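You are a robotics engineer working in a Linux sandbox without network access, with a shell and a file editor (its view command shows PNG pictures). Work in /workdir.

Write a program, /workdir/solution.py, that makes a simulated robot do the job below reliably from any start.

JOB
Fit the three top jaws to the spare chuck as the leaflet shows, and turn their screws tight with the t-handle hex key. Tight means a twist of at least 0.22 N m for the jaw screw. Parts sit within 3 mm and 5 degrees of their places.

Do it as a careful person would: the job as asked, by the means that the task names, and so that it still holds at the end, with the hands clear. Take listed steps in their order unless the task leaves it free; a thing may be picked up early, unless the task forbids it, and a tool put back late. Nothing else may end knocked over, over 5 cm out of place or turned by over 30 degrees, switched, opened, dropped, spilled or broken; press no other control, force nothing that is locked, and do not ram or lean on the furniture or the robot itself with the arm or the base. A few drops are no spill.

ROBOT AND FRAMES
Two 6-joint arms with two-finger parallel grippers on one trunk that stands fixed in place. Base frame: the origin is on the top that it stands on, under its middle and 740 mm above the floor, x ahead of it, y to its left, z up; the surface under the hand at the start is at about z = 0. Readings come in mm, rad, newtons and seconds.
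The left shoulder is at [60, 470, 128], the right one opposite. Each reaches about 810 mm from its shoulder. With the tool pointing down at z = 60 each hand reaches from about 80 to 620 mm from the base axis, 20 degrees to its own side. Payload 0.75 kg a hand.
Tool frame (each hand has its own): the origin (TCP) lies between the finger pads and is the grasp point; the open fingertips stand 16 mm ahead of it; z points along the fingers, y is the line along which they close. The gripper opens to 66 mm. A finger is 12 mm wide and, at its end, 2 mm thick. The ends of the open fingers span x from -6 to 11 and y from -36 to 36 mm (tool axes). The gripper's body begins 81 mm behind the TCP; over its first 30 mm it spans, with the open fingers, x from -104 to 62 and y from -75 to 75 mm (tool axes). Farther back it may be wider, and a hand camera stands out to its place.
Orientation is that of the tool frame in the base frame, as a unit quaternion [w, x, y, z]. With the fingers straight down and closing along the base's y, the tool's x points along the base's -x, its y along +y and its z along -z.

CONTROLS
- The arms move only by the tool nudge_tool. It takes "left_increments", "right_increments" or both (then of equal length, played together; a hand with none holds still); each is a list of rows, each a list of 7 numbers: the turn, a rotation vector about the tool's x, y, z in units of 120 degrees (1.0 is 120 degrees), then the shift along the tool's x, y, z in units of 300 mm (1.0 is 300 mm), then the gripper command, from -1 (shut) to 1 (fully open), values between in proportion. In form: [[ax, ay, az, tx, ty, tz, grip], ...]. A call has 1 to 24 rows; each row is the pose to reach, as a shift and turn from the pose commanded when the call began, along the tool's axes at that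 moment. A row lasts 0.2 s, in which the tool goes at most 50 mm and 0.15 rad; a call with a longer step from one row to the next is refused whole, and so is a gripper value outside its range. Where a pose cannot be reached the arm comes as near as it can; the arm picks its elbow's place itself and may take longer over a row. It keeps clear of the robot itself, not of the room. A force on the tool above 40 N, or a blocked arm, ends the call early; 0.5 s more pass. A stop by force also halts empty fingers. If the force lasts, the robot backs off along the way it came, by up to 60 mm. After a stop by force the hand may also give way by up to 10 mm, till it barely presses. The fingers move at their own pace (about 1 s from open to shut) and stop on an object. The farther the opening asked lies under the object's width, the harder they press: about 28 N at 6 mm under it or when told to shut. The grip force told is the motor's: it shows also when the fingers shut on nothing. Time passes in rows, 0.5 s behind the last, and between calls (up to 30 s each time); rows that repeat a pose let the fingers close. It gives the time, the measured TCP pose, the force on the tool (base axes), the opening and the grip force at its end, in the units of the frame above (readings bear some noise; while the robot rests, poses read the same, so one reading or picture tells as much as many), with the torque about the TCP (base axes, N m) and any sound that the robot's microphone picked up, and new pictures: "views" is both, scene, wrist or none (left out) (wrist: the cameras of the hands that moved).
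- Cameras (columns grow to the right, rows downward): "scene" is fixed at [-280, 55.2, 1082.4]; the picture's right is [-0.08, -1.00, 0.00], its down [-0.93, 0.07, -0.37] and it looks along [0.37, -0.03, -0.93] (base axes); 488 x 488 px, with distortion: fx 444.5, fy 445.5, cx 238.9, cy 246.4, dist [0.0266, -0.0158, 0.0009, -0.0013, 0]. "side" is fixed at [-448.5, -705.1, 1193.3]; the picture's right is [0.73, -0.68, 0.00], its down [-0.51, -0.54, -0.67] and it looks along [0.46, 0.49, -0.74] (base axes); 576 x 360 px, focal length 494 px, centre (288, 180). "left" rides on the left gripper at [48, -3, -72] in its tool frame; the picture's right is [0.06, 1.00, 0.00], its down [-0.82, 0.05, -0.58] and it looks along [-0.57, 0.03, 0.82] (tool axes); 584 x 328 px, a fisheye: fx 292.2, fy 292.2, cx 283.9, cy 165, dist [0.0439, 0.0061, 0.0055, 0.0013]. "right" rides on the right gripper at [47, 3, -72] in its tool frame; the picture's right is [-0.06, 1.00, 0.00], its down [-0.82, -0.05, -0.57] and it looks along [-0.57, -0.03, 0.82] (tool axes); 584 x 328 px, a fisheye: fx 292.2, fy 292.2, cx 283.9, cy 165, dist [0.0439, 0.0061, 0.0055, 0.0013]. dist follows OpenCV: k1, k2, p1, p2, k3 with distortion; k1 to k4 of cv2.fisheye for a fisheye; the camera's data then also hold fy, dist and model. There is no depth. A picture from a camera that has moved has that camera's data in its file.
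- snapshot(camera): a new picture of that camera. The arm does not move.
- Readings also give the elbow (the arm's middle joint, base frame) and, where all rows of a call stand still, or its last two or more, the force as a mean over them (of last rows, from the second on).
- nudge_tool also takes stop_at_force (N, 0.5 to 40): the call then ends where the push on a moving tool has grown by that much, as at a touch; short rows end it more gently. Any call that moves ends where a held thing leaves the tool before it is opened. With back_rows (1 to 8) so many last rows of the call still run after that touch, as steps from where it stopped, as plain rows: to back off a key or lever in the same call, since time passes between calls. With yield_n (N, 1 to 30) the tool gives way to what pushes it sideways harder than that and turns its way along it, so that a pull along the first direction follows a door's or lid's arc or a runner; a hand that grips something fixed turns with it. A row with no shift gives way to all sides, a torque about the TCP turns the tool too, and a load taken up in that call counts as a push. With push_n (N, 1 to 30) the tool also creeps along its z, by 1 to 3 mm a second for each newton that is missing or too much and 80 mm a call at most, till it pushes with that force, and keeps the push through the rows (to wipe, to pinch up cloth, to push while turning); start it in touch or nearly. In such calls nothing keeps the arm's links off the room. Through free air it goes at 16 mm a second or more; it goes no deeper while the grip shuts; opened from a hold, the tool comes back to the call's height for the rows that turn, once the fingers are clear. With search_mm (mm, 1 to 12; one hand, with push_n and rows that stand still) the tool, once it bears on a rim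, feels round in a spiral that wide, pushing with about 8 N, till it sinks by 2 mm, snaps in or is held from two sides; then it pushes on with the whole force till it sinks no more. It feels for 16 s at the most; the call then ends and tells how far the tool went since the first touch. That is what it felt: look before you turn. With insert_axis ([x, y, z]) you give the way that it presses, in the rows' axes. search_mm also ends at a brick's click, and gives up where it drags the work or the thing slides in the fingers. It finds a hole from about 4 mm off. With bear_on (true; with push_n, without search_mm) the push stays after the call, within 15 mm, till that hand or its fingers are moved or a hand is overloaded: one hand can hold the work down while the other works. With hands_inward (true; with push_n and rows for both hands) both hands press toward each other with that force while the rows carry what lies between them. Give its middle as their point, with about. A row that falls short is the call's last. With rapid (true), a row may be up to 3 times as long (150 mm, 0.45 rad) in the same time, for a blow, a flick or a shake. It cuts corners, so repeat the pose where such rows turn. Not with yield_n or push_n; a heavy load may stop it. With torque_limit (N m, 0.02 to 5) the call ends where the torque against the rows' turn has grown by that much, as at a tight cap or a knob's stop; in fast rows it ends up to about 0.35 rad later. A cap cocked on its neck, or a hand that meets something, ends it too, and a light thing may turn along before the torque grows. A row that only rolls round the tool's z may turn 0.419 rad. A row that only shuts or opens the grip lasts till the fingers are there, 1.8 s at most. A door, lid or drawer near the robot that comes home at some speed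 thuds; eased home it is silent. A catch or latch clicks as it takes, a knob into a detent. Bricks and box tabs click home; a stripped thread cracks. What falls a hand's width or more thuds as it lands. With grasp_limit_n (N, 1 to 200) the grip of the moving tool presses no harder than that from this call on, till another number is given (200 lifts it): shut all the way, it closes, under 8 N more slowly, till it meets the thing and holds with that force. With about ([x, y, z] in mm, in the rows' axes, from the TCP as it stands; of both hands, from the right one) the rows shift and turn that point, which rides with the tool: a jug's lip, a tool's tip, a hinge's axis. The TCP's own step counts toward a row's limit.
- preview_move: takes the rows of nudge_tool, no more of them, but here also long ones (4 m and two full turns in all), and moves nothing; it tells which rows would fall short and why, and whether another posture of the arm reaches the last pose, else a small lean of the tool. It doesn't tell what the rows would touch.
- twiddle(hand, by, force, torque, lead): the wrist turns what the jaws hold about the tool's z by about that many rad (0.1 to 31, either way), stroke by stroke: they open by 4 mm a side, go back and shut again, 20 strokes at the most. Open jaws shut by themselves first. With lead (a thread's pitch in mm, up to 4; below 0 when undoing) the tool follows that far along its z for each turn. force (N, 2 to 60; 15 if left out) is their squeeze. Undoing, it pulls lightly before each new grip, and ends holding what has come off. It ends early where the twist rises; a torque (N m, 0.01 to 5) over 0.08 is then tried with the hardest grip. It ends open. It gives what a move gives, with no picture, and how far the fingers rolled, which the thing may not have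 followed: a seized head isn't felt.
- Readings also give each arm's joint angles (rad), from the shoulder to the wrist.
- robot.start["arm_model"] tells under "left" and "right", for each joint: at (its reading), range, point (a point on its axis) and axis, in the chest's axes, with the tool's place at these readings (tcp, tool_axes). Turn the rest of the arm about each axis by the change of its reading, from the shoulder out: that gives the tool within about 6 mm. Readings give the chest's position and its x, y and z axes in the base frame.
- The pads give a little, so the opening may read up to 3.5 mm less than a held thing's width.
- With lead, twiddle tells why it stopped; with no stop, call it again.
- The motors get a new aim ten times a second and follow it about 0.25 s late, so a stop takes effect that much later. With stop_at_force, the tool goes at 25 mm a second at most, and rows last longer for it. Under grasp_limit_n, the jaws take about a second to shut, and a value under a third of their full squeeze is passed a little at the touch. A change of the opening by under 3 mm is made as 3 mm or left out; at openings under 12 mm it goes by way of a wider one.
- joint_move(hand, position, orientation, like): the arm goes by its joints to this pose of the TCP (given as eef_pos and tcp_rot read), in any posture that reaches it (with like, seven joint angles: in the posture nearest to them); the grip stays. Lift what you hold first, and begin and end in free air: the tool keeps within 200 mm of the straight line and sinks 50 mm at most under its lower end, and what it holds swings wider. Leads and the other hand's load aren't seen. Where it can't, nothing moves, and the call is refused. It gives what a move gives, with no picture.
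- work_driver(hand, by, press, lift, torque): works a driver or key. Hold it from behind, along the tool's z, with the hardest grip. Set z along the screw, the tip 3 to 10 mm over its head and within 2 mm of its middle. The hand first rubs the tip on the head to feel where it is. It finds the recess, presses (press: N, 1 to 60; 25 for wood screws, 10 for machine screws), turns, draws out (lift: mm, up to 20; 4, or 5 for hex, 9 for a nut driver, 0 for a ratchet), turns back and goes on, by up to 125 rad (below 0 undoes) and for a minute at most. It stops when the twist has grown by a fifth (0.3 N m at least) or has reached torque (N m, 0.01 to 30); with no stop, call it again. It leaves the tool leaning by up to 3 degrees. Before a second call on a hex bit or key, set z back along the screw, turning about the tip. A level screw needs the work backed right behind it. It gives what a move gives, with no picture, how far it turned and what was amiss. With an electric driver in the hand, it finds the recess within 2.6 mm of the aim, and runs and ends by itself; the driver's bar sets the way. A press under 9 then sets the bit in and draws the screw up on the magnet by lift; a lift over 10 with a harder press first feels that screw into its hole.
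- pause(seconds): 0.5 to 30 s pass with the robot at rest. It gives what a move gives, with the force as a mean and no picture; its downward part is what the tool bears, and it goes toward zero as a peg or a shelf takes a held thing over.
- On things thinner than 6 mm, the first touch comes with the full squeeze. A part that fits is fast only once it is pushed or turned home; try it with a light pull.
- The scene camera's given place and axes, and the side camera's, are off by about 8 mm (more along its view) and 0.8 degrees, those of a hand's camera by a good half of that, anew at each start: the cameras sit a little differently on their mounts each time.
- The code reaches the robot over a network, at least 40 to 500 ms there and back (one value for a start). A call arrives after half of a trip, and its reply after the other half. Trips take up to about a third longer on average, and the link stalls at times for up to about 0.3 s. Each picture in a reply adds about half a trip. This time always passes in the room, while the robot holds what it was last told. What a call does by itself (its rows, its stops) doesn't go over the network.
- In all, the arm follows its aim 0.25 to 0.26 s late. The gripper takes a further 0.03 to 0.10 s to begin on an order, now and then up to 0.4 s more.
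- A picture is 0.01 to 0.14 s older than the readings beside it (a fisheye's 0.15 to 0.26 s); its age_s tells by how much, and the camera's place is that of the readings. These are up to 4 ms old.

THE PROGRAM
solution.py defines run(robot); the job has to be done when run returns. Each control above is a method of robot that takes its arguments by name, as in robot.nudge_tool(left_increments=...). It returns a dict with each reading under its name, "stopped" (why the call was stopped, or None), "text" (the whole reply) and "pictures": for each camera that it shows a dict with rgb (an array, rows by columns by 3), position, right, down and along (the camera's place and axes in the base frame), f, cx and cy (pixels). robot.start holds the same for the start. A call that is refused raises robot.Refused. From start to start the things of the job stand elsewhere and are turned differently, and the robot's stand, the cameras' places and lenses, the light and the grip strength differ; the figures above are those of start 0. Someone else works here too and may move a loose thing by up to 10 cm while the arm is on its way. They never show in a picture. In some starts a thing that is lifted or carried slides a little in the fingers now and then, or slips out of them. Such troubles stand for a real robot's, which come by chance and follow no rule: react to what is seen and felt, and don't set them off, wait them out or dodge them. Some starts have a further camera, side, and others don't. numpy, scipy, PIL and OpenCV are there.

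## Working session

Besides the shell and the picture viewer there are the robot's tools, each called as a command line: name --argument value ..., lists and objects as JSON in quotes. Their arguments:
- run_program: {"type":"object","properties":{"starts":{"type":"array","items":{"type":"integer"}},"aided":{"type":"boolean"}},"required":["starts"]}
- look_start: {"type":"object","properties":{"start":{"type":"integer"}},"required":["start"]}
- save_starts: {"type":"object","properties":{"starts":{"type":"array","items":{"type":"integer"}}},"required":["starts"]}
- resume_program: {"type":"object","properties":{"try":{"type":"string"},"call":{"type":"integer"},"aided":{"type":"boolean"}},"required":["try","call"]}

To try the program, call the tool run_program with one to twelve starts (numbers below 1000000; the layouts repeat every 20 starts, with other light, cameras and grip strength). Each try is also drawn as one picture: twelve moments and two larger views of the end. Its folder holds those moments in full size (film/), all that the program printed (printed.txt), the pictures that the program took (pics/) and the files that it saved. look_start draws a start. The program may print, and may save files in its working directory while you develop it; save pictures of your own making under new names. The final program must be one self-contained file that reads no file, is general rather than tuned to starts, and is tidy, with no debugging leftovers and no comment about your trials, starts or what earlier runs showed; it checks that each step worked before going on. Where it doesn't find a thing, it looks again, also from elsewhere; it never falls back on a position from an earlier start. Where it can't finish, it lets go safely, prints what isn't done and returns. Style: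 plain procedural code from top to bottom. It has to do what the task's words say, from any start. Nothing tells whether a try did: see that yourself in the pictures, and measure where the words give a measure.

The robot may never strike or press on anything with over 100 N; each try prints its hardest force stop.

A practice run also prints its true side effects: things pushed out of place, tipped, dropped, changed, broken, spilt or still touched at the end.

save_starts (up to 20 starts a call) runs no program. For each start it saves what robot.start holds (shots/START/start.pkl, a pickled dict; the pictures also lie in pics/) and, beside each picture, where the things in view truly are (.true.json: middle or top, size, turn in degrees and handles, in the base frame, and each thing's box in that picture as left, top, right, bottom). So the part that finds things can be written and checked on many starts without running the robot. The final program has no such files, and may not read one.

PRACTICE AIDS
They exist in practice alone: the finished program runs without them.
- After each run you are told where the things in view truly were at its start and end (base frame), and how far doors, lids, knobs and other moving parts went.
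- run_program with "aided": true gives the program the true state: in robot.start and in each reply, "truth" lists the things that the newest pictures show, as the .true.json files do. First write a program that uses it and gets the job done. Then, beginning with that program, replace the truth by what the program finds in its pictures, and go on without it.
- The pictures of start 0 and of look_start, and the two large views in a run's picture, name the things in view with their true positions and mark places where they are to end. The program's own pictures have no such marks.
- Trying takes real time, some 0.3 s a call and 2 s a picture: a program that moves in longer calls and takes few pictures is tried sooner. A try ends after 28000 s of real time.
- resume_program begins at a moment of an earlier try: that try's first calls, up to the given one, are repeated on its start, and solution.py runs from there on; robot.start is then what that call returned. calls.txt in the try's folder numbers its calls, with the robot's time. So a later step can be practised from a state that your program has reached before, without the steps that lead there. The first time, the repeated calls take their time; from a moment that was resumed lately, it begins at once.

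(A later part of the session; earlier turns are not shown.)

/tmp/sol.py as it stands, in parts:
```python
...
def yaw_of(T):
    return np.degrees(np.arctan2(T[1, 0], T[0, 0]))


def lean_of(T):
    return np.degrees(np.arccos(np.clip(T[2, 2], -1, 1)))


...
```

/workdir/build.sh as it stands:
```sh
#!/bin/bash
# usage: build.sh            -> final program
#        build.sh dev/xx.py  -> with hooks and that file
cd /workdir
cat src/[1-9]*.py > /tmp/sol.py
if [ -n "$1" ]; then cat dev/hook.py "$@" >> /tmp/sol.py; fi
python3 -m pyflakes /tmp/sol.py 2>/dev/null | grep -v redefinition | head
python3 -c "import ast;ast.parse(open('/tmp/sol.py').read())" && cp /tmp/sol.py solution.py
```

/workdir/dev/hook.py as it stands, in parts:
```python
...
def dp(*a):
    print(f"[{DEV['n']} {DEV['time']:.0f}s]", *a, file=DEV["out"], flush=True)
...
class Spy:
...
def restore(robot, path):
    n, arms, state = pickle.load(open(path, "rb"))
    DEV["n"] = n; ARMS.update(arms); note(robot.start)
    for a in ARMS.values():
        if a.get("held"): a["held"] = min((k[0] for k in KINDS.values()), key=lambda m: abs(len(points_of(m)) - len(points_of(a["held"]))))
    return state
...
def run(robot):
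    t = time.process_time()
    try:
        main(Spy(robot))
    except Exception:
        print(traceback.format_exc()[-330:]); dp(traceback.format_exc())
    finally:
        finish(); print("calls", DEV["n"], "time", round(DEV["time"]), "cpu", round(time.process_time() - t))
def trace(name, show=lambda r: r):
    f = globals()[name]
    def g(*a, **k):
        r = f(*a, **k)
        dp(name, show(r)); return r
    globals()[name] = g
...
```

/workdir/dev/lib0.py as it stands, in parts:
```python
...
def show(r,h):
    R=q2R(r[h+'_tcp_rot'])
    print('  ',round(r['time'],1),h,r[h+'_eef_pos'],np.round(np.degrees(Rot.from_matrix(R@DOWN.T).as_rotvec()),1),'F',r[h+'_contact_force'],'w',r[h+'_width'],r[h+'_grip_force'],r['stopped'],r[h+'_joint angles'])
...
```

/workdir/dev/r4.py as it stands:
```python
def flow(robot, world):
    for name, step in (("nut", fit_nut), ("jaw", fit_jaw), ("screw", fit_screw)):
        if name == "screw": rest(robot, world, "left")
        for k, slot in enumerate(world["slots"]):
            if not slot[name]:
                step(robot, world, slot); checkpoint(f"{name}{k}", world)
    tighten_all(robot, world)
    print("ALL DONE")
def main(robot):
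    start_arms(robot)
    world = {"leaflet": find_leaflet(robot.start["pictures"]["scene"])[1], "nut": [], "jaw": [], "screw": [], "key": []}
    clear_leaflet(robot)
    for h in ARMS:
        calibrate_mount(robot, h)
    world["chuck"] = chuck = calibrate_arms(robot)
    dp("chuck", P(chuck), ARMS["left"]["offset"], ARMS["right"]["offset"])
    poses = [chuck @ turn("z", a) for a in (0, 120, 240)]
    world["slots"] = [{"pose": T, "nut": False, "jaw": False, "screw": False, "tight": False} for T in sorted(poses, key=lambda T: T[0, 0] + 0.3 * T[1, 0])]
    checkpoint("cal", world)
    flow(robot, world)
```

```bash
cd /workdir && grep -v "miss\|   tip" runs/028_start3/dev.txt | cut -c1-150 | awk '/^\[[0-9]+ [0-9]+s\]     \[/{match($0,/\] \[[^]]*\]/); s=substr($0,RSTART+2,RLENGTH-2); printf "%s ", s; next} {print ""; printf "%s ", $0}' | grep -v "over\|^$" | cut -c1-170 | head -80
```

```text
[583 0s] rooms [(58, 58), (20, 71), (71, 20)] 
[589 700s] key 0.92 (180.3,-250.4,8.0 yaw 90.2 lean 0.9) 
[592 702s] key 0.92 (180.4,-250.3,8.2 yaw 90.3 lean 0.8) 
[600 714s] key held 9.2 (-0.3,-0.1,52.6 yaw 179.7 lean 179.8) 
[609 729s] arc 60 120 
[621 744s] sighted [-0.9 -0.6  1.3  0.5  1.2  1.2] rest [ 0.   0.4  0.1 -0.5 -0.1  0.4 -0.1 -0.2] load [-1.3 -0.4 53.8] 
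[626 749s] down (0.5,0.1,29.4 yaw -127.9 lean 0.3) [-0.   0.3 29.8] [ 1.7  0.  29.4] [ 1.1 -0.5 29.1] [-0.2  0.7 28.6] 
[644 781s] sighted [-0.8 -0.3 -0.2 -0.1  0.6 -0.2] rest [ 0.1 -0.1 -0.1 -0.4 -0.1 -0.1 -0.   0.5] load [-2.2 -0.7 53.6] 
[647 785s] down (1.5,1.6,30.5 yaw -127.8 lean 0.4) [ 1.   0.6 28.8] [ 2.2 -0.3 28.8] [ 2.4 -0.5 28.7] [-0.3 -1.1 27.1] 
[665 817s] sighted [ 0.9  0.5 -0.3  0.4  0.1 -0.3] rest [-0.1  0.4  0.1 -0.3 -0.1 -0.2 -0.  -0. ] load [-1.2 -0.2 53.3] 
[668 821s] down (0.2,-0.1,29.2 yaw -127.8 lean 0.2) [ 0.2  0.2 28.4] [ 1.4  0.  28.3] [ 1.2 -0.8 27.8] [-0.  -0.9 27.5] 
[686 853s] sighted [ 0.4 -0.1 -0.2 -0.2  0.3 -0.2] rest [ 0.  -0.2 -0.1 -0.1 -0.  -0.3 -0.1  0.5] load [-0.8 -0.3 53.1] 
[690 858s] down (0.4,0.1,28.3 yaw -127.8 lean 0.1) [ 0.5  0.4 27.7] [ 0.9 -0.4 27.3] [ 0.8 -0.9 27. ] [-0.5 -1.1 26.7] 
[708 890s] sighted [ 0.8  0.3 -0.1  0.4  0.1 -0.1] rest [-0.1  0.7  0.2 -0.2 -0.1 -0.3 -0.  -0.2] load [-0.1 -0.  53. ] 
[713 896s] down (-0.5,-0.7,27.0 yaw -127.5 lean 0.1) [-0.3 -0.8 26.7] [-0.1 -0.9 26.6] [-0.2 -0.7 26.7] [ 0.  -0.8 25.9] 
[730 918s] twists [0.24, 0.29, 0.26, 0.32, 0.32, 0.29, 0.35, 0.39, 0.4, 0.45, 0.43, 0.48, 0.52] 8.9 
[735 921s] socket [-0.4  0.3 24.2] 
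[735 921s] checkpoint tight735 
[748 941s] arc 60 120 
[760 955s] sighted [-1.9  0.1 -0.2  0.5  0.8 -0.2] rest [ 0.1 -0.3 -0.2 -0.2  0.1  0.6 -0.  -0.1] load [-1.9  0.1 52.7] 
[763 960s] down (-0.4,0.4,28.5 yaw -113.4 lean 0.2) [-0.7  0.6 25.5] [-0.6  0.2 25.3] [-0.4  1.  24.9] [-0.2 -0.6 24.3] 
[781 992s] sighted [ 0.5  0.  -0.5 -0.1 -0.6 -0.5] rest [ 0.   0.1 -0.  -0.3 -0.  -0.2 -0.1  0.3] load [-1.5  0.1 52.2] 
[785 997s] down (-0.6,-0.0,26.7 yaw -113.6 lean 0.2) [-0.9  0.4 25.2] [-0.4  0.2 25.5] [-0.   1.2 24.6] [-0.3 -0.2 23.9] 
[803 1030s] sighted [ 0.2 -0.2  0.2 -0.2 -0.1  0.2] rest [-0.   0.4  0.1 -0.3 -0.1  0.3 -0.  -0.4] load [-1.2 -0.1 52.4] 
[807 1035s] down (-0.5,0.2,25.7 yaw -113.7 lean 0.1) [-0.8  0.8 23.1] [-1.1  0.6 22.9] [-0.6  0.4 22.4] [-1.2 -0.6 22. ] 
[825 1068s] sighted [ 0.3  0.2 -0.4 -0.1 -0.4 -0.4] rest [ 0.   0.1 -0.  -0.2 -0.  -0.3 -0.1  0.4] load [-0.9  0.1 52. ] 
[830 1074s] down (0.6,0.2,28.9 yaw -113.2 lean 0.5) [-1.7  0.3 23. ] [-1.1  0.8 22.9] 
[833 1082s]   STOP nudge_tool stopped in row 9 (right hand): the torque grew by the amount asked; the commanded pose is now the measured one [-1.4  1.2 22.7] 
[840 1088s] twists [0.05, 0.02, 0.36, 0.4, 0.41, 0.5, 0.5] 8.7 
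[844 1090s] socket [-1.1  1.  22.7] 
[844 1090s] checkpoint tight844 
[859 1114s] key 0.91 (87.9,0.1,100.4 yaw 36.2 lean 0.4) 
[862 1117s] key 0.89 (87.9,0.1,100.9 yaw 36.2 lean 0.3) 
[871 1129s] key held 8.9 (0.1,-0.4,52.4 yaw -0.2 lean 179.8) 
[880 1140s] arc 60 120 
[892 1155s] sighted [ 0.1  0.7  0.5 -0.9  0.1  0.5] rest [ 0.  -0.2 -0.1 -0.1  0.   0.1 -0.   0.2] load [-0.1  0.2 52.9] 
[897 1160s] down (0.9,-0.0,31.0 yaw -91.9 lean 0.1) [ 0.9  0.1 30.6] [ 0.8  0.  28.4] [ 0.5 -0.3 25.9] [ 0.1 -0.2 25.6] 
[915 1193s] sighted [ 0.5 -0.   0.4 -0.1 -1.1  0.4] rest [ 0.  -0.1 -0.  -0.   0.   0.1 -0.   0. ] load [ 0.4  0.2 53.3] 
[919 1198s] down (1.1,0.3,27.6 yaw -91.8 lean 0.1) [ 0.8  0.8 24.2] [ 1.2  1.1 23.9] [ 1.1  0.7 23.8] [ 0.8  0.3 23.5] 
[937 1230s] sighted [-0.2  0.1 -0.5  0.3  0.5 -0.5] rest [ 0.  -0.2 -0.1 -0.   0.   0.1 -0.   0.1] load [ 0.2  0.3 52.9] 
[942 1236s] down (0.5,-0.5,26.7 yaw -91.6 lean 0.3) [ 1.1  0.1 24. ] [ 1.6 -0.5 23.3] [ 0.4 -0.2 23.1] [-0.4  0.3 22.6] 
[960 1268s] sighted [ 0.6 -0.5 -0.1  0.6 -0.1 -0.1] rest [ 0.  -0.1  0.   0.1 -0.  -0.   0.  -0.1] load [ 0.8 -0.2 52.8] 
[965 1274s] down (0.5,-0.3,27.5 yaw -91.9 lean 0.1) [ 0.1  0.1 22.6] [ 0.   0.7 22.5] 
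[968 1284s]   STOP nudge_tool stopped in row 11 (left hand): the torque grew by the amount asked; the commanded pose is now the measured one [ 0.3  1.  22.6] 
[980 1293s] twists [0.03, 0.23, 0.24, 0.33, 0.3, 0.38, 0.39, 0.41, 0.44, 0.44, 0.47, 0.5] 8.8 
[984 1296s] socket [ 0.9  0.9 22.2] 
[984 1296s] checkpoint tight984 
[997 1313s] arc 60 120 
[1009 1328s] sighted [-0.1  0.6 -0.2 -0.6  0.3 -0.2] rest [ 0.  -0.3 -0.1  0.2  0.  -0.2 -0.   0.3] load [ 0.8  0.4 52.6] 
[1013 1333s] down (-0.4,-0.1,27.0 yaw -106.4 lean 0.2) 
[1014 1336s]   STOP nudge_tool stopped in row 11 (left hand): the torque grew by the amount asked; the commanded pose is now the measured one [-0.2  0.1 23.6] 
[1018 1339s] twists [-0.01, 0.17, 0.48, 0.6] 8.8 
[1023 1342s] socket [-0.9  0.2 23.2] 
[1023 1342s] checkpoint tight1023 
[1038 1367s] key 0.91 (87.3,-0.2,101.4 yaw -148.6 lean 0.1) 
[1041 1370s] key 0.92 (86.9,-0.4,101.3 yaw -148.5 lean 0.2) 
[1047 1379s] key held 9.3 (-0.0,0.2,53.7 yaw 0.1 lean 179.8) 
[1056 1390s] arc 60 120 
[1068 1405s] sighted [-1.3 -0.1  0.7 -0.1 -0.1  0.7] rest [ 0.1  0.2 -0.  -0.4 -0.   0.3 -0.   0. ] load [-1.5  0.  54.4] 
[1080 1425s] sighted [ 0.3  0.1 -0.4  0.3  0.1 -0.4] rest [ 0.1 -0.3 -0.2 -0.3  0.   0.  -0.1  0.6] load [-1.2  0.1 54.1] 
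[1093 1451s] lower (0.7,0.5,16.7 yaw 0.1 lean 0.2) (0.9,-0.7,0.5 yaw -0.1 lean 0.2) 
[1094 1454s] home (0.9,-0.7,1.5 yaw -0.1 lean 0.2) 
```

```bash
cd /workdir && ./build.sh dev/r4.py
```

```text
(no output)
```

run_program --starts '[20,22,24,26,27,28,29,30,31,32,33,35]'

```text
start 20: the program ran to its end; ended at 103 s after 64 calls; force stops 0; side effects: none; picture: runs/029_start20/film.png
truly, at the start (base frame, mm): t-nut middle [34.0, 176.0, 9.0], turned -36.0 degrees; top jaw middle [206.0, 184.0, 20.0], turned -16.0 degrees; t-nut middle [174.0, 255.0, 9.0], turned -34.0 degrees; top jaw middle [112.0, 175.0, 20.0], turned 20.0 degrees; t-nut middle [177.0, 342.0, 9.0], turned -16.0 degrees; top jaw middle [243.0, 339.0, 20.0], turned -35.0 degrees; jaw screw middle [50.0, -195.0, 21.0], turned -90.0 degrees; jaw screw middle [50.0, -240.0, 21.0], turned -90.0 degrees; jaw screw middle [50.0, -285.0, 21.0], turned -90.0 degrees; t-handle hex key middle [180.0, -250.0, 57.0], turned -90.0 degrees; leaflet middle [463.0, -22.0, 133.0], turned -101.0 degrees
truly, at the end (base frame, mm): t-nut middle [34.0, 176.0, 9.0], turned -36.0 degrees; top jaw middle [206.0, 184.0, 20.0], turned -16.0 degrees; t-nut middle [174.0, 255.0, 9.0], turned -34.0 degrees; top jaw middle [112.0, 175.0, 20.0], turned 20.0 degrees; t-nut middle [177.0, 342.0, 9.0], turned -16.0 degrees; top jaw middle [243.0, 339.0, 20.0], turned -35.0 degrees; jaw screw middle [50.0, -195.0, 21.0], turned -90.0 degrees; jaw screw middle [50.0, -240.0, 21.0], turned -90.0 degrees; jaw screw middle [50.0, -285.0, 21.0], turned -90.0 degrees; t-handle hex key middle [180.0, -250.0, 57.0], turned -90.0 degrees; leaflet middle [463.0, -22.0, 133.0], turned -101.0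 degrees
ile "solution.py", line 1594, in g
    dp(name, show(r)); return r
             ~~~~^^^
  File "solution.py", line 1598, in <lambda>
    trace("nut_grips", lambda r: [round(180 - lean_of(g)) for f, g in r[::2]])
                                                              ^^^^
ValueError: too many values to unpack (expected 2)

calls 64 time 96 cpu 6

start 22: the program ran to its end; ended at 89 s after 60 calls; force stops 0; side effects: none; picture: runs/029_start22/film.png
truly, at the start (base frame, mm): t-nut middle [-1.0, 161.0, 9.0], turned -19.0 degrees; top jaw middle [284.0, 209.0, 20.0], turned 35.0 degrees; t-nut middle [60.0, 316.0, 9.0], turned 5.0 degrees; top jaw middle [217.0, 333.0, 20.0], turned 31.0 degrees; t-nut middle [56.0, 275.0, 9.0], turned 28.0 degrees; top jaw middle [207.0, 467.0, 20.0], turned 1.0 degrees; jaw screw middle [50.0, -95.0, 21.0], turned -90.0 degrees; jaw screw middle [50.0, -140.0, 21.0], turned -90.0 degrees; jaw screw middle [50.0, -185.0, 21.0], turned -90.0 degrees; t-handle hex key middle [180.0, -150.0, 57.0], turned -90.0 degrees
truly, at the end (base frame, mm): t-nut middle [-1.0, 161.0, 9.0], turned -19.0 degrees; top jaw middle [284.0, 209.0, 20.0], turned 35.0 degrees; t-nut middle [60.0, 316.0, 9.0], turned 5.0 degrees; top jaw middle [217.0, 333.0, 20.0], turned 31.0 degrees; t-nut middle [56.0, 275.0, 9.0], turned 28.0 degrees; top jaw middle [207.0, 467.0, 20.0], turned 1.0 degrees; jaw screw middle [50.0, -95.0, 21.0], turned -90.0 degrees; jaw screw middle [50.0, -140.0, 21.0], turned -90.0 degrees; jaw screw middle [50.0, -185.0, 21.0], turned -90.0 degrees; t-handle hex key middle [180.0, -150.0, 57.0], turned -90.0 degrees; leaflet middle [465.0, 13.0, 133.0], turned -100.0 degrees
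ile "solution.py", line 1594, in g
    dp(name, show(r)); return r
             ~~~~^^^
  File "solution.py", line 1598, in <lambda>
    trace("nut_grips", lambda r: [round(180 - lean_of(g)) for f, g in r[::2]])
                                                              ^^^^
ValueError: too many values to unpack (expected 2)

calls 60 time 88 cpu 6

start 24: the program ran to its end; ended at 109 s after 78 calls; force stops 0; side effects: none; picture: runs/029_start24/film.png
truly, at the start (base frame, mm): t-nut middle [128.0, 248.0, 9.0], turned -18.0 degrees; top jaw middle [243.0, 125.0, 20.0], turned -21.0 degrees; t-nut middle [11.0, 133.0, 9.0], turned -11.0 degrees; top jaw middle [208.0, 254.0, 20.0], turned -4.0 degrees; t-nut middle [13.0, 191.0, 9.0], turned -14.0 degrees; top jaw middle [211.0, 198.0, 20.0], turned 13.0 degrees; jaw screw middle [50.0, -195.0, 21.0], turned -90.0 degrees; jaw screw middle [50.0, -240.0, 21.0], turned -90.0 degrees; jaw screw middle [50.0, -285.0, 21.0], turned -90.0 degrees; leaflet middle [441.0, -109.0, 133.0], turned -95.0 degrees; t-handle hex key middle [180.0, -250.0, 57.0], turned -90.0 degrees
truly, at the end (base frame, mm): t-nut middle [128.0, 248.0, 9.0], turned -18.0 degrees; top jaw middle [243.0, 125.0, 20.0], turned -21.0 degrees; t-nut middle [11.0, 133.0, 9.0], turned -11.0 degrees; top jaw middle [208.0, 254.0, 20.0], turned -4.0 degrees; t-nut middle [13.0, 191.0, 9.0], turned -14.0 degrees; top jaw middle [211.0, 198.0, 20.0], turned 13.0 degrees; jaw screw middle [50.0, -195.0, 21.0], turned -90.0 degrees; jaw screw middle [50.0, -240.0, 21.0], turned -90.0 degrees; jaw screw middle [50.0, -285.0, 21.0], turned -90.0 degrees; t-handle hex key middle [180.0, -250.0, 57.0], turned -90.0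 degrees; leaflet middle [441.0, -109.0, 133.0], turned -95.0 degrees
ile "solution.py", line 1594, in g
    dp(name, show(r)); return r
             ~~~~^^^
  File "solution.py", line 1598, in <lambda>
    trace("nut_grips", lambda r: [round(180 - lean_of(g)) for f, g in r[::2]])
                                                              ^^^^
ValueError: too many values to unpack (expected 2)

calls 78 time 104 cpu 5

start 26: the program ran to its end; ended at 88 s after 63 calls; force stops 0; side effects: none; picture: runs/029_start26/film.png
truly, at the start (base frame, mm): t-nut middle [101.0, 152.0, 9.0], turned -14.0 degrees; top jaw middle [221.0, 207.0, 20.0], turned 5.0 degrees; t-nut middle [6.0, 123.0, 9.0], turned 33.0 degrees; top jaw middle [104.0, 213.0, 20.0], turned -3.0 degrees; t-nut middle [31.0, 288.0, 9.0], turned 29.0 degrees; top jaw middle [150.0, 297.0, 20.0], turned 31.0 degrees; jaw screw middle [50.0, -195.0, 21.0], turned -90.0 degrees; jaw screw middle [50.0, -240.0, 21.0], turned -90.0 degrees; jaw screw middle [50.0, -285.0, 21.0], turned -90.0 degrees; leaflet middle [393.0, -113.0, 133.0], turned -91.0 degrees; t-handle hex key middle [180.0, -250.0, 57.0], turned -90.0 degrees
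truly, at the end (base frame, mm): t-nut middle [101.0, 152.0, 9.0], turned -14.0 degrees; top jaw middle [221.0, 207.0, 20.0], turned 5.0 degrees; t-nut middle [6.0, 123.0, 9.0], turned 33.0 degrees; top jaw middle [104.0, 213.0, 20.0], turned -3.0 degrees; t-nut middle [31.0, 288.0, 9.0], turned 29.0 degrees; top jaw middle [150.0, 297.0, 20.0], turned 31.0 degrees; jaw screw middle [50.0, -195.0, 21.0], turned -90.0 degrees; jaw screw middle [50.0, -240.0, 21.0], turned -90.0 degrees; jaw screw middle [50.0, -285.0, 21.0], turned -90.0 degrees; t-handle hex key middle [180.0, -250.0, 57.0], turned -90.0 degrees; leaflet middle [393.0, -113.0, 133.0], turned -91.0 degrees
ile "solution.py", line 1594, in g
    dp(name, show(r)); return r
             ~~~~^^^
  File "solution.py", line 1598, in <lambda>
    trace("nut_grips", lambda r: [round(180 - lean_of(g)) for f, g in r[::2]])
                                                              ^^^^
ValueError: too many values to unpack (expected 2)

calls 63 time 84 cpu 5

start 27: the program ran to its end; ended at 93 s after 64 calls; force stops 0; side effects: none; picture: runs/029_start27/film.png
truly, at the start (base frame, mm): t-nut middle [52.0, 157.0, 9.0], turned -2.0 degrees; top jaw middle [286.0, 192.0, 20.0], turned -22.0 degrees; t-nut middle [176.0, 180.0, 9.0], turned 21.0 degrees; top jaw middle [269.0, 258.0, 20.0], turned -15.0 degrees; t-nut middle [79.0, 340.0, 9.0], turned -22.0 degrees; top jaw middle [131.0, 262.0, 20.0], turned 32.0 degrees; jaw screw middle [50.0, -195.0, 21.0], turned -90.0 degrees; jaw screw middle [50.0, -240.0, 21.0], turned -90.0 degrees; jaw screw middle [50.0, -285.0, 21.0], turned -90.0 degrees; leaflet middle [456.0, -94.0, 133.0], turned -90.0 degrees; t-handle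 hex key middle [180.0, -250.0, 57.0], turned -90.0 degrees
truly, at the end (base frame, mm): t-nut middle [52.0, 157.0, 9.0], turned -2.0 degrees; top jaw middle [286.0, 192.0, 20.0], turned -22.0 degrees; t-nut middle [176.0, 180.0, 9.0], turned 21.0 degrees; top jaw middle [269.0, 258.0, 20.0], turned -15.0 degrees; t-nut middle [79.0, 340.0, 9.0], turned -22.0 degrees; top jaw middle [131.0, 262.0, 20.0], turned 32.0 degrees; jaw screw middle [50.0, -195.0, 21.0], turned -90.0 degrees; jaw screw middle [50.0, -240.0, 21.0], turned -90.0 degrees; jaw screw middle [50.0, -285.0, 21.0], turned -90.0 degrees; t-handle hex key middle [180.0, -250.0, 57.0], turned -90.0 degrees; leaflet middle [456.0, -94.0, 133.0], turned -90.0 degrees
ile "solution.py", line 1594, in g
    dp(name, show(r)); return r
             ~~~~^^^
  File "solution.py", line 1598, in <lambda>
    trace("nut_grips", lambda r: [round(180 - lean_of(g)) for f, g in r[::2]])
                                                              ^^^^
ValueError: too many values to unpack (expected 2)

calls 64 time 88 cpu 4

start 28: the program ran to its end; ended at 92 s after 64 calls; force stops 0; side effects: none; picture: runs/029_start28/film.png
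truly, at the start (base frame, mm): t-nut middle [15.0, 172.0, 9.0], turned 12.0 degrees; top jaw middle [185.0, 137.0, 20.0], turned 33.0 degrees; t-nut middle [4.0, 232.0, 9.0], turned -18.0 degrees; top jaw middle [177.0, 238.0, 20.0], turned -30.0 degrees; t-nut middle [55.0, 306.0, 9.0], turned -3.0 degrees; top jaw middle [248.0, 365.0, 20.0], turned -26.0 degrees; jaw screw middle [50.0, -195.0, 21.0], turned -90.0 degrees; jaw screw middle [50.0, -240.0, 21.0], turned -90.0 degrees; jaw screw middle [50.0, -285.0, 21.0], turned -90.0 degrees; t-handle hex key middle [180.0, -250.0, 57.0], turned -90.0 degrees; leaflet middle [411.0, 35.0, 133.0], turned -82.0 degrees
truly, at the end (base frame, mm): t-nut middle [15.0, 172.0, 9.0], turned 12.0 degrees; top jaw middle [185.0, 137.0, 20.0], turned 33.0 degrees; t-nut middle [4.0, 232.0, 9.0], turned -18.0 degrees; top jaw middle [177.0, 238.0, 20.0], turned -30.0 degrees; t-nut middle [55.0, 306.0, 9.0], turned -3.0 degrees; top jaw middle [248.0, 365.0, 20.0], turned -26.0 degrees; jaw screw middle [50.0, -195.0, 21.0], turned -90.0 degrees; jaw screw middle [50.0, -240.0, 21.0], turned -90.0 degrees; jaw screw middle [50.0, -285.0, 21.0], turned -90.0 degrees; t-handle hex key middle [180.0, -250.0, 57.0], turned -90.0 degrees; leaflet middle [411.0, 35.0, 133.0], turned -82.0 degrees
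ile "solution.py", line 1594, in g
    dp(name, show(r)); return r
             ~~~~^^^
  File "solution.py", line 1598, in <lambda>
    trace("nut_grips", lambda r: [round(180 - lean_of(g)) for f, g in r[::2]])
                                                              ^^^^
ValueError: too many values to unpack (expected 2)

calls 64 time 88 cpu 5

start 29: the program ran to its end; ended at 106 s after 67 calls; force stops 0; side effects: none; picture: runs/029_start29/film.png
truly, at the start (base frame, mm): t-nut middle [21.0, 179.0, 9.0], turned -20.0 degrees; top jaw middle [159.0, 120.0, 20.0], turned 35.0 degrees; t-nut middle [6.0, 247.0, 9.0], turned 11.0 degrees; top jaw middle [169.0, 227.0, 20.0], turned 29.0 degrees; t-nut middle [7.0, 314.0, 9.0], turned -4.0 degrees; top jaw middle [157.0, 342.0, 20.0], turned 14.0 degrees; jaw screw middle [50.0, -195.0, 21.0], turned -90.0 degrees; jaw screw middle [50.0, -240.0, 21.0], turned -90.0 degrees; jaw screw middle [50.0, -285.0, 21.0], turned -90.0 degrees; t-handle hex key middle [180.0, -250.0, 57.0], turned -90.0 degrees; leaflet middle [399.0, 44.0, 133.0], turned -99.0 degrees
truly, at the end (base frame, mm): t-nut middle [21.0, 179.0, 9.0], turned -20.0 degrees; top jaw middle [159.0, 120.0, 20.0], turned 35.0 degrees; t-nut middle [6.0, 247.0, 9.0], turned 11.0 degrees; top jaw middle [169.0, 227.0, 20.0], turned 29.0 degrees; t-nut middle [7.0, 314.0, 9.0], turned -4.0 degrees; top jaw middle [157.0, 342.0, 20.0], turned 14.0 degrees; jaw screw middle [50.0, -195.0, 21.0], turned -90.0 degrees; jaw screw middle [50.0, -240.0, 21.0], turned -90.0 degrees; jaw screw middle [50.0, -285.0, 21.0], turned -90.0 degrees; t-handle hex key middle [180.0, -250.0, 57.0], turned -90.0 degrees; leaflet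 middle [399.0, 44.0, 133.0], turned -99.0 degrees
ile "solution.py", line 1594, in g
    dp(name, show(r)); return r
             ~~~~^^^
  File "solution.py", line 1598, in <lambda>
    trace("nut_grips", lambda r: [round(180 - lean_of(g)) for f, g in r[::2]])
                                                              ^^^^
ValueError: too many values to unpack (expected 2)

calls 67 time 98 cpu 4

start 30: the program ran to its end; ended at 88 s after 74 calls; force stops 0; side effects: none; picture: runs/029_start30/film.png
truly, at the start (base frame, mm): t-nut middle [112.0, 117.0, 9.0], turned -39.0 degrees; top jaw middle [155.0, 188.0, 20.0], turned 21.0 degrees; t-nut middle [27.0, 243.0, 9.0], turned 2.0 degrees; top jaw middle [286.0, 254.0, 20.0], turned 3.0 degrees; t-nut middle [72.0, 297.0, 9.0], turned 6.0 degrees; top jaw middle [215.0, 321.0, 20.0], turned 32.0 degrees; jaw screw middle [50.0, -195.0, 21.0], turned -90.0 degrees; jaw screw middle [50.0, -240.0, 21.0], turned -90.0 degrees; jaw screw middle [50.0, -285.0, 21.0], turned -90.0 degrees; t-handle hex key middle [180.0, -250.0, 57.0], turned -90.0 degrees; leaflet middle [412.0, -117.0, 133.0], turned -78.0 degrees
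truly, at the end (base frame, mm): t-nut middle [112.0, 117.0, 9.0], turned -39.0 degrees; top jaw middle [155.0, 188.0, 20.0], turned 21.0 degrees; t-nut middle [27.0, 243.0, 9.0], turned 2.0 degrees; top jaw middle [286.0, 254.0, 20.0], turned 3.0 degrees; t-nut middle [72.0, 297.0, 9.0], turned 6.0 degrees; top jaw middle [215.0, 321.0, 20.0], turned 32.0 degrees; jaw screw middle [50.0, -195.0, 21.0], turned -90.0 degrees; jaw screw middle [50.0, -240.0, 21.0], turned -90.0 degrees; jaw screw middle [50.0, -285.0, 21.0], turned -90.0 degrees; t-handle hex key middle [180.0, -250.0, 57.0], turned -90.0 degrees; leaflet middle [412.0, -117.0, 133.0], turned -78.0 degrees
ile "solution.py", line 1594, in g
    dp(name, show(r)); return r
             ~~~~^^^
  File "solution.py", line 1598, in <lambda>
    trace("nut_grips", lambda r: [round(180 - lean_of(g)) for f, g in r[::2]])
                                                              ^^^^
ValueError: too many values to unpack (expected 2)

calls 74 time 86 cpu 5

start 31: the program ran to its end; ended at 86 s after 63 calls; force stops 0; side effects: none; picture: runs/029_start31/film.png
truly, at the start (base frame, mm): t-nut middle [32.0, 86.0, 9.0], turned 23.0 degrees; top jaw middle [239.0, 88.0, 20.0], turned 7.0 degrees; t-nut middle [135.0, 244.0, 9.0], turned -15.0 degrees; top jaw middle [176.0, 154.0, 20.0], turned 26.0 degrees; t-nut middle [-5.0, 285.0, 9.0], turned -33.0 degrees; top jaw middle [139.0, 325.0, 20.0], turned -29.0 degrees; jaw screw middle [50.0, -245.0, 21.0], turned -90.0 degrees; jaw screw middle [50.0, -290.0, 21.0], turned -90.0 degrees; jaw screw middle [50.0, -335.0, 21.0], turned -90.0 degrees; leaflet middle [451.0, 41.0, 133.0], turned -102.0 degrees; t-handle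 hex key middle [180.0, -300.0, 57.0], turned -90.0 degrees
truly, at the end (base frame, mm): t-nut middle [32.0, 86.0, 9.0], turned 23.0 degrees; top jaw middle [239.0, 88.0, 20.0], turned 7.0 degrees; t-nut middle [135.0, 244.0, 9.0], turned -15.0 degrees; top jaw middle [176.0, 154.0, 20.0], turned 26.0 degrees; t-nut middle [-5.0, 285.0, 9.0], turned -33.0 degrees; top jaw middle [139.0, 325.0, 20.0], turned -29.0 degrees; jaw screw middle [50.0, -245.0, 21.0], turned -90.0 degrees; jaw screw middle [50.0, -290.0, 21.0], turned -90.0 degrees; jaw screw middle [50.0, -335.0, 21.0], turned -90.0 degrees; t-handle hex key middle [180.0, -300.0, 57.0], turned -90.0 degrees; leaflet middle [451.0, 41.0, 133.0], turned -102.0 degrees
ile "solution.py", line 1594, in g
    dp(name, show(r)); return r
             ~~~~^^^
  File "solution.py", line 1598, in <lambda>
    trace("nut_grips", lambda r: [round(180 - lean_of(g)) for f, g in r[::2]])
                                                              ^^^^
ValueError: too many values to unpack (expected 2)

calls 63 time 84 cpu 5

start 32: the program ran to its end; ended at 89 s after 67 calls; force stops 0; side effects: none; picture: runs/029_start32/film.png
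truly, at the start (base frame, mm): t-nut middle [14.0, 138.0, 9.0], turned 16.0 degrees; top jaw middle [260.0, 124.0, 20.0], turned 4.0 degrees; t-nut middle [140.0, 209.0, 9.0], turned -13.0 degrees; top jaw middle [133.0, 147.0, 20.0], turned 5.0 degrees; t-nut middle [98.0, 344.0, 9.0], turned -1.0 degrees; top jaw middle [224.0, 278.0, 20.0], turned -44.0 degrees; jaw screw middle [50.0, -195.0, 21.0], turned -90.0 degrees; jaw screw middle [50.0, -240.0, 21.0], turned -90.0 degrees; jaw screw middle [50.0, -285.0, 21.0], turned -90.0 degrees; leaflet middle [463.0, 102.0, 133.0], turned -79.0 degrees; t-handle hex key middle [180.0, -250.0, 57.0], turned -90.0 degrees
truly, at the end (base frame, mm): t-nut middle [14.0, 138.0, 9.0], turned 16.0 degrees; top jaw middle [260.0, 124.0, 20.0], turned 4.0 degrees; t-nut middle [140.0, 209.0, 9.0], turned -13.0 degrees; top jaw middle [133.0, 147.0, 20.0], turned 5.0 degrees; t-nut middle [98.0, 344.0, 9.0], turned -1.0 degrees; top jaw middle [224.0, 278.0, 20.0], turned -44.0 degrees; jaw screw middle [50.0, -195.0, 21.0], turned -90.0 degrees; jaw screw middle [50.0, -240.0, 21.0], turned -90.0 degrees; jaw screw middle [50.0, -285.0, 21.0], turned -90.0 degrees; t-handle hex key middle [180.0, -250.0, 57.0], turned -90.0 degrees; leaflet middle [463.0, 102.0, 133.0], turned -79.0 degrees
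ile "solution.py", line 1594, in g
    dp(name, show(r)); return r
             ~~~~^^^
  File "solution.py", line 1598, in <lambda>
    trace("nut_grips", lambda r: [round(180 - lean_of(g)) for f, g in r[::2]])
                                                              ^^^^
ValueError: too many values to unpack (expected 2)

calls 67 time 85 cpu 6

start 33: the program ran to its end; ended at 96 s after 64 calls; force stops 0; side effects: none; picture: runs/029_start33/film.png
truly, at the start (base frame, mm): t-nut middle [11.0, 183.0, 9.0], turned -21.0 degrees; top jaw middle [221.0, 127.0, 20.0], turned 9.0 degrees; t-nut middle [34.0, 263.0, 9.0], turned 20.0 degrees; top jaw middle [141.0, 221.0, 20.0], turned -35.0 degrees; t-nut middle [73.0, 338.0, 9.0], turned -9.0 degrees; top jaw middle [152.0, 335.0, 20.0], turned -34.0 degrees; jaw screw middle [50.0, -195.0, 21.0], turned -90.0 degrees; jaw screw middle [50.0, -240.0, 21.0], turned -90.0 degrees; jaw screw middle [50.0, -285.0, 21.0], turned -90.0 degrees; t-handle hex key middle [180.0, -250.0, 57.0], turned -90.0 degrees; leaflet middle [447.0, -61.0, 133.0], turned -91.0 degrees
truly, at the end (base frame, mm): t-nut middle [11.0, 183.0, 9.0], turned -21.0 degrees; top jaw middle [221.0, 127.0, 20.0], turned 9.0 degrees; t-nut middle [34.0, 263.0, 9.0], turned 20.0 degrees; top jaw middle [141.0, 221.0, 20.0], turned -35.0 degrees; t-nut middle [73.0, 338.0, 9.0], turned -9.0 degrees; top jaw middle [152.0, 335.0, 20.0], turned -34.0 degrees; jaw screw middle [50.0, -195.0, 21.0], turned -90.0 degrees; jaw screw middle [50.0, -240.0, 21.0], turned -90.0 degrees; jaw screw middle [50.0, -285.0, 21.0], turned -90.0 degrees; t-handle hex key middle [180.0, -250.0, 57.0], turned -90.0 degrees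; leaflet middle [447.0, -61.0, 133.0], turned -91.0 degrees
ile "solution.py", line 1594, in g
    dp(name, show(r)); return r
             ~~~~^^^
  File "solution.py", line 1598, in <lambda>
    trace("nut_grips", lambda r: [round(180 - lean_of(g)) for f, g in r[::2]])
                                                              ^^^^
ValueError: too many values to unpack (expected 2)

calls 64 time 90 cpu 5

start 35: the program ran to its end; ended at 83 s after 64 calls; force stops 0; side effects: none; picture: runs/029_start35/film.png
truly, at the start (base frame, mm): t-nut middle [5.0, 179.0, 9.0], turned -26.0 degrees; top jaw middle [126.0, 142.0, 20.0], turned -1.0 degrees; t-nut middle [57.0, 140.0, 9.0], turned 2.0 degrees; top jaw middle [212.0, 164.0, 20.0], turned 8.0 degrees; t-nut middle [31.0, 259.0, 9.0], turned 40.0 degrees; top jaw middle [196.0, 265.0, 20.0], turned -39.0 degrees; jaw screw middle [50.0, -195.0, 21.0], turned -90.0 degrees; jaw screw middle [50.0, -240.0, 21.0], turned -90.0 degrees; jaw screw middle [50.0, -285.0, 21.0], turned -90.0 degrees; leaflet middle [425.0, 104.0, 133.0], turned -75.0 degrees; t-handle hex key middle [180.0, -250.0, 57.0], turned -90.0 degrees
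truly, at the end (base frame, mm): t-nut middle [5.0, 179.0, 9.0], turned -26.0 degrees; top jaw middle [126.0, 142.0, 20.0], turned -1.0 degrees; t-nut middle [57.0, 140.0, 9.0], turned 2.0 degrees; top jaw middle [212.0, 164.0, 20.0], turned 8.0 degrees; t-nut middle [31.0, 259.0, 9.0], turned 40.0 degrees; top jaw middle [196.0, 265.0, 20.0], turned -39.0 degrees; jaw screw middle [50.0, -195.0, 21.0], turned -90.0 degrees; jaw screw middle [50.0, -240.0, 21.0], turned -90.0 degrees; jaw screw middle [50.0, -285.0, 21.0], turned -90.0 degrees; t-handle hex key middle [180.0, -250.0, 57.0], turned -90.0 degrees; leaflet middle [425.0, 104.0, 133.0], turned -75.0 degrees
ile "solution.py", line 1594, in g
    dp(name, show(r)); return r
             ~~~~^^^
  File "solution.py", line 1598, in <lambda>
    trace("nut_grips", lambda r: [round(180 - lean_of(g)) for f, g in r[::2]])
                                                              ^^^^
ValueError: too many values to unpack (expected 2)

calls 64 time 80 cpu 6
```

```bash
cd /workdir && python3 - <<'EOF'
p='dev/hook.py'; s=open(p).read()
a=s.index('trace("nut_grips"')
s=s[:a]+'''trace("nut_grips", lambda r: [(c, round(180 - lean_of(g))) for c, f, g in r[::2]])
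trace("jaw_grips", lambda r: [(round(yaw_of(g)), round(180 - lean_of(g))) for c, f, g in r])
trace("screw_grips", lambda r: [(round(c), round(np.degrees(np.arcsin(-g[0, 2])))) for c, f, g in r[6::12]])
'''
s=s.replace('''        dp(name, show(r)); return r''','''        try: dp(name, show(r))
        except Exception as e: dp(name, "?", e)
        return r''')
s=s.replace("print(traceback.format_exc()[-330:])","print(traceback.format_exc()[-130:])")
open(p,'w').write(s)
EOF
cat dev/r4.py | head -3; grep "checkpoint cal" runs/029_start31/dev.txt; grep -h "chuck" runs/029*/dev.txt | cut -c1-150
cat > dev/r7.py <<'EOF'
def main(robot):
    world = restore(robot, "/workdir/runs/029_start31/ck_cal.pkl")
    flow(robot, world)
EOF
./build.sh dev/r4.py dev/r7.py
```

```text
def flow(robot, world):
    for name, step in (("nut", fit_nut), ("jaw", fit_jaw), ("screw", fit_screw)):
        if name == "screw": rest(robot, world, "left")
[50 84s] checkpoint cal
[48 96s] chuck (160.7,-0.1,78.3 yaw 59.4 lean 0.0) [-0.7  0.  -0.2  0.5 -1.6 -0. ] [ 0.4  0.   0.2 -1.3 -0.7 -2.2]
[53 88s] chuck (159.6,101.6,78.3 yaw -60.3 lean 0.0) [-0.8 -0.3  0.5  0.7 -1.2 -1.4] [-1.3 -0.1  0.   2.8  0.9 -0.5]
[62 104s] chuck (152.9,2.2,78.3 yaw -59.9 lean 0.0) [-1.7 -0.1  0.1  3.7  0.8  0.9] [ 0.6 -0.  -0.   0.3  0.2 -0.6]
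[48 84s] chuck (159.7,0.4,78.3 yaw -60.0 lean 0.0) [-1.2  0.5 -0.1  3.5 -0.7 -2.9] [ 2.   0.6 -0.7 -3.5 -1.2 -0.4]
[48 88s] chuck (158.7,0.5,78.3 yaw -60.1 lean 0.0) [-0.6  0.   0.   1.  -0.6 -0.7] [ 0.5 -0.1  0.4 -0.7 -1.  -1.6]
[48 88s] chuck (162.3,1.0,78.3 yaw -59.9 lean 0.0) [ 0.5 -0.2  0.2 -0.6 -0.1  1.2] [-0.7 -0.1  0.6  2.1 -1.1  2.6]
[48 98s] chuck (157.5,-1.6,78.3 yaw 59.4 lean 0.0) [ 1.  -0.2  0.5 -3.5  0.6 -1. ] [ 0.2 -0.3  0.3  0.   0.  -1.2]
[55 86s] chuck (155.9,-0.0,78.3 yaw -59.9 lean 0.0) [ 0.7 -0.5  0.1 -1.8  1.5 -4.6] [-0.7 -0.3  0.5  1.8  1.2  2.1]
[50 84s] chuck (150.6,-51.9,78.3 yaw -60.1 lean 0.0) [-0.4  0.2 -0.1  0.3  2.  -0.8] [ 1.  -0.1  0.5 -1.7  0.9 -0.7]
[48 85s] chuck (153.3,-1.8,78.3 yaw -60.6 lean 0.0) [ 0.3 -0.8  0.  -3.2  0.6  2.6] [ 0.3 -0.1  0.5 -1.1  1.7  1.7]
[48 90s] chuck (159.4,-2.6,78.3 yaw -60.6 lean 0.0) [-0.5 -0.  -0.1 -1.9 -2.5 -2.5] [ 0.7  0.3  0.1 -2.8  0.6 -0.5]
[48 80s] chuck (155.3,-3.0,78.3 yaw 58.8 lean 0.0) [-1.1  0.2  0.2 -0.6 -2.  -1.5] [-0.3 -0.3  0.2 -1.   2.5 -2.6]
```

resume_program --try "029_start31" --call 50

```text
start 31: the program ran to its end; ended at 1394 s after 981 calls; force stops 0; side effects: none; picture: runs/030_start31/film.png
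truly, at the start (base frame, mm): t-nut middle [32.0, 86.0, 9.0], turned 23.0 degrees; top jaw middle [239.0, 88.0, 20.0], turned 7.0 degrees; t-nut middle [135.0, 244.0, 9.0], turned -15.0 degrees; top jaw middle [176.0, 154.0, 20.0], turned 26.0 degrees; t-nut middle [-5.0, 285.0, 9.0], turned -33.0 degrees; top jaw middle [139.0, 325.0, 20.0], turned -29.0 degrees; jaw screw middle [50.0, -245.0, 21.0], turned -90.0 degrees; jaw screw middle [50.0, -290.0, 21.0], turned -90.0 degrees; jaw screw middle [50.0, -335.0, 21.0], turned -90.0 degrees; leaflet middle [451.0, 41.0, 133.0], turned -102.0 degrees; t-handle hex key middle [180.0, -300.0, 57.0], turned -90.0 degrees
truly, at the end (base frame, mm): t-nut middle [195.0, 11.0, 72.0], turned -122.0 degrees; top jaw middle [187.0, -3.0, 98.0], turned 60.0 degrees; t-nut middle [195.0, -110.0, 72.0], turned -62.0 degrees; top jaw middle [187.0, -96.0, 98.0], turned -60.0 degrees; t-nut middle [90.0, -50.0, 72.0], turned 178.0 degrees; top jaw middle [106.0, -50.0, 98.0], turned 180.0 degrees; jaw screw middle [90.0, -50.0, 91.0], turned 23.0 degrees; jaw screw middle [195.0, -110.0, 91.0], turned 13.0 degrees; jaw screw middle [195.0, 11.0, 91.0], turned 44.0 degrees; t-handle hex key middle [180.0, -298.0, 57.0], turned -90.0 degrees; leaflet middle [451.0, 41.0, 133.0], turned -102.0 degrees
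ALL DONE
calls 1031 time 1394 cpu 36
```

```bash
cd /workdir && ./build.sh dev/r4.py
```

```text
(no output)
```

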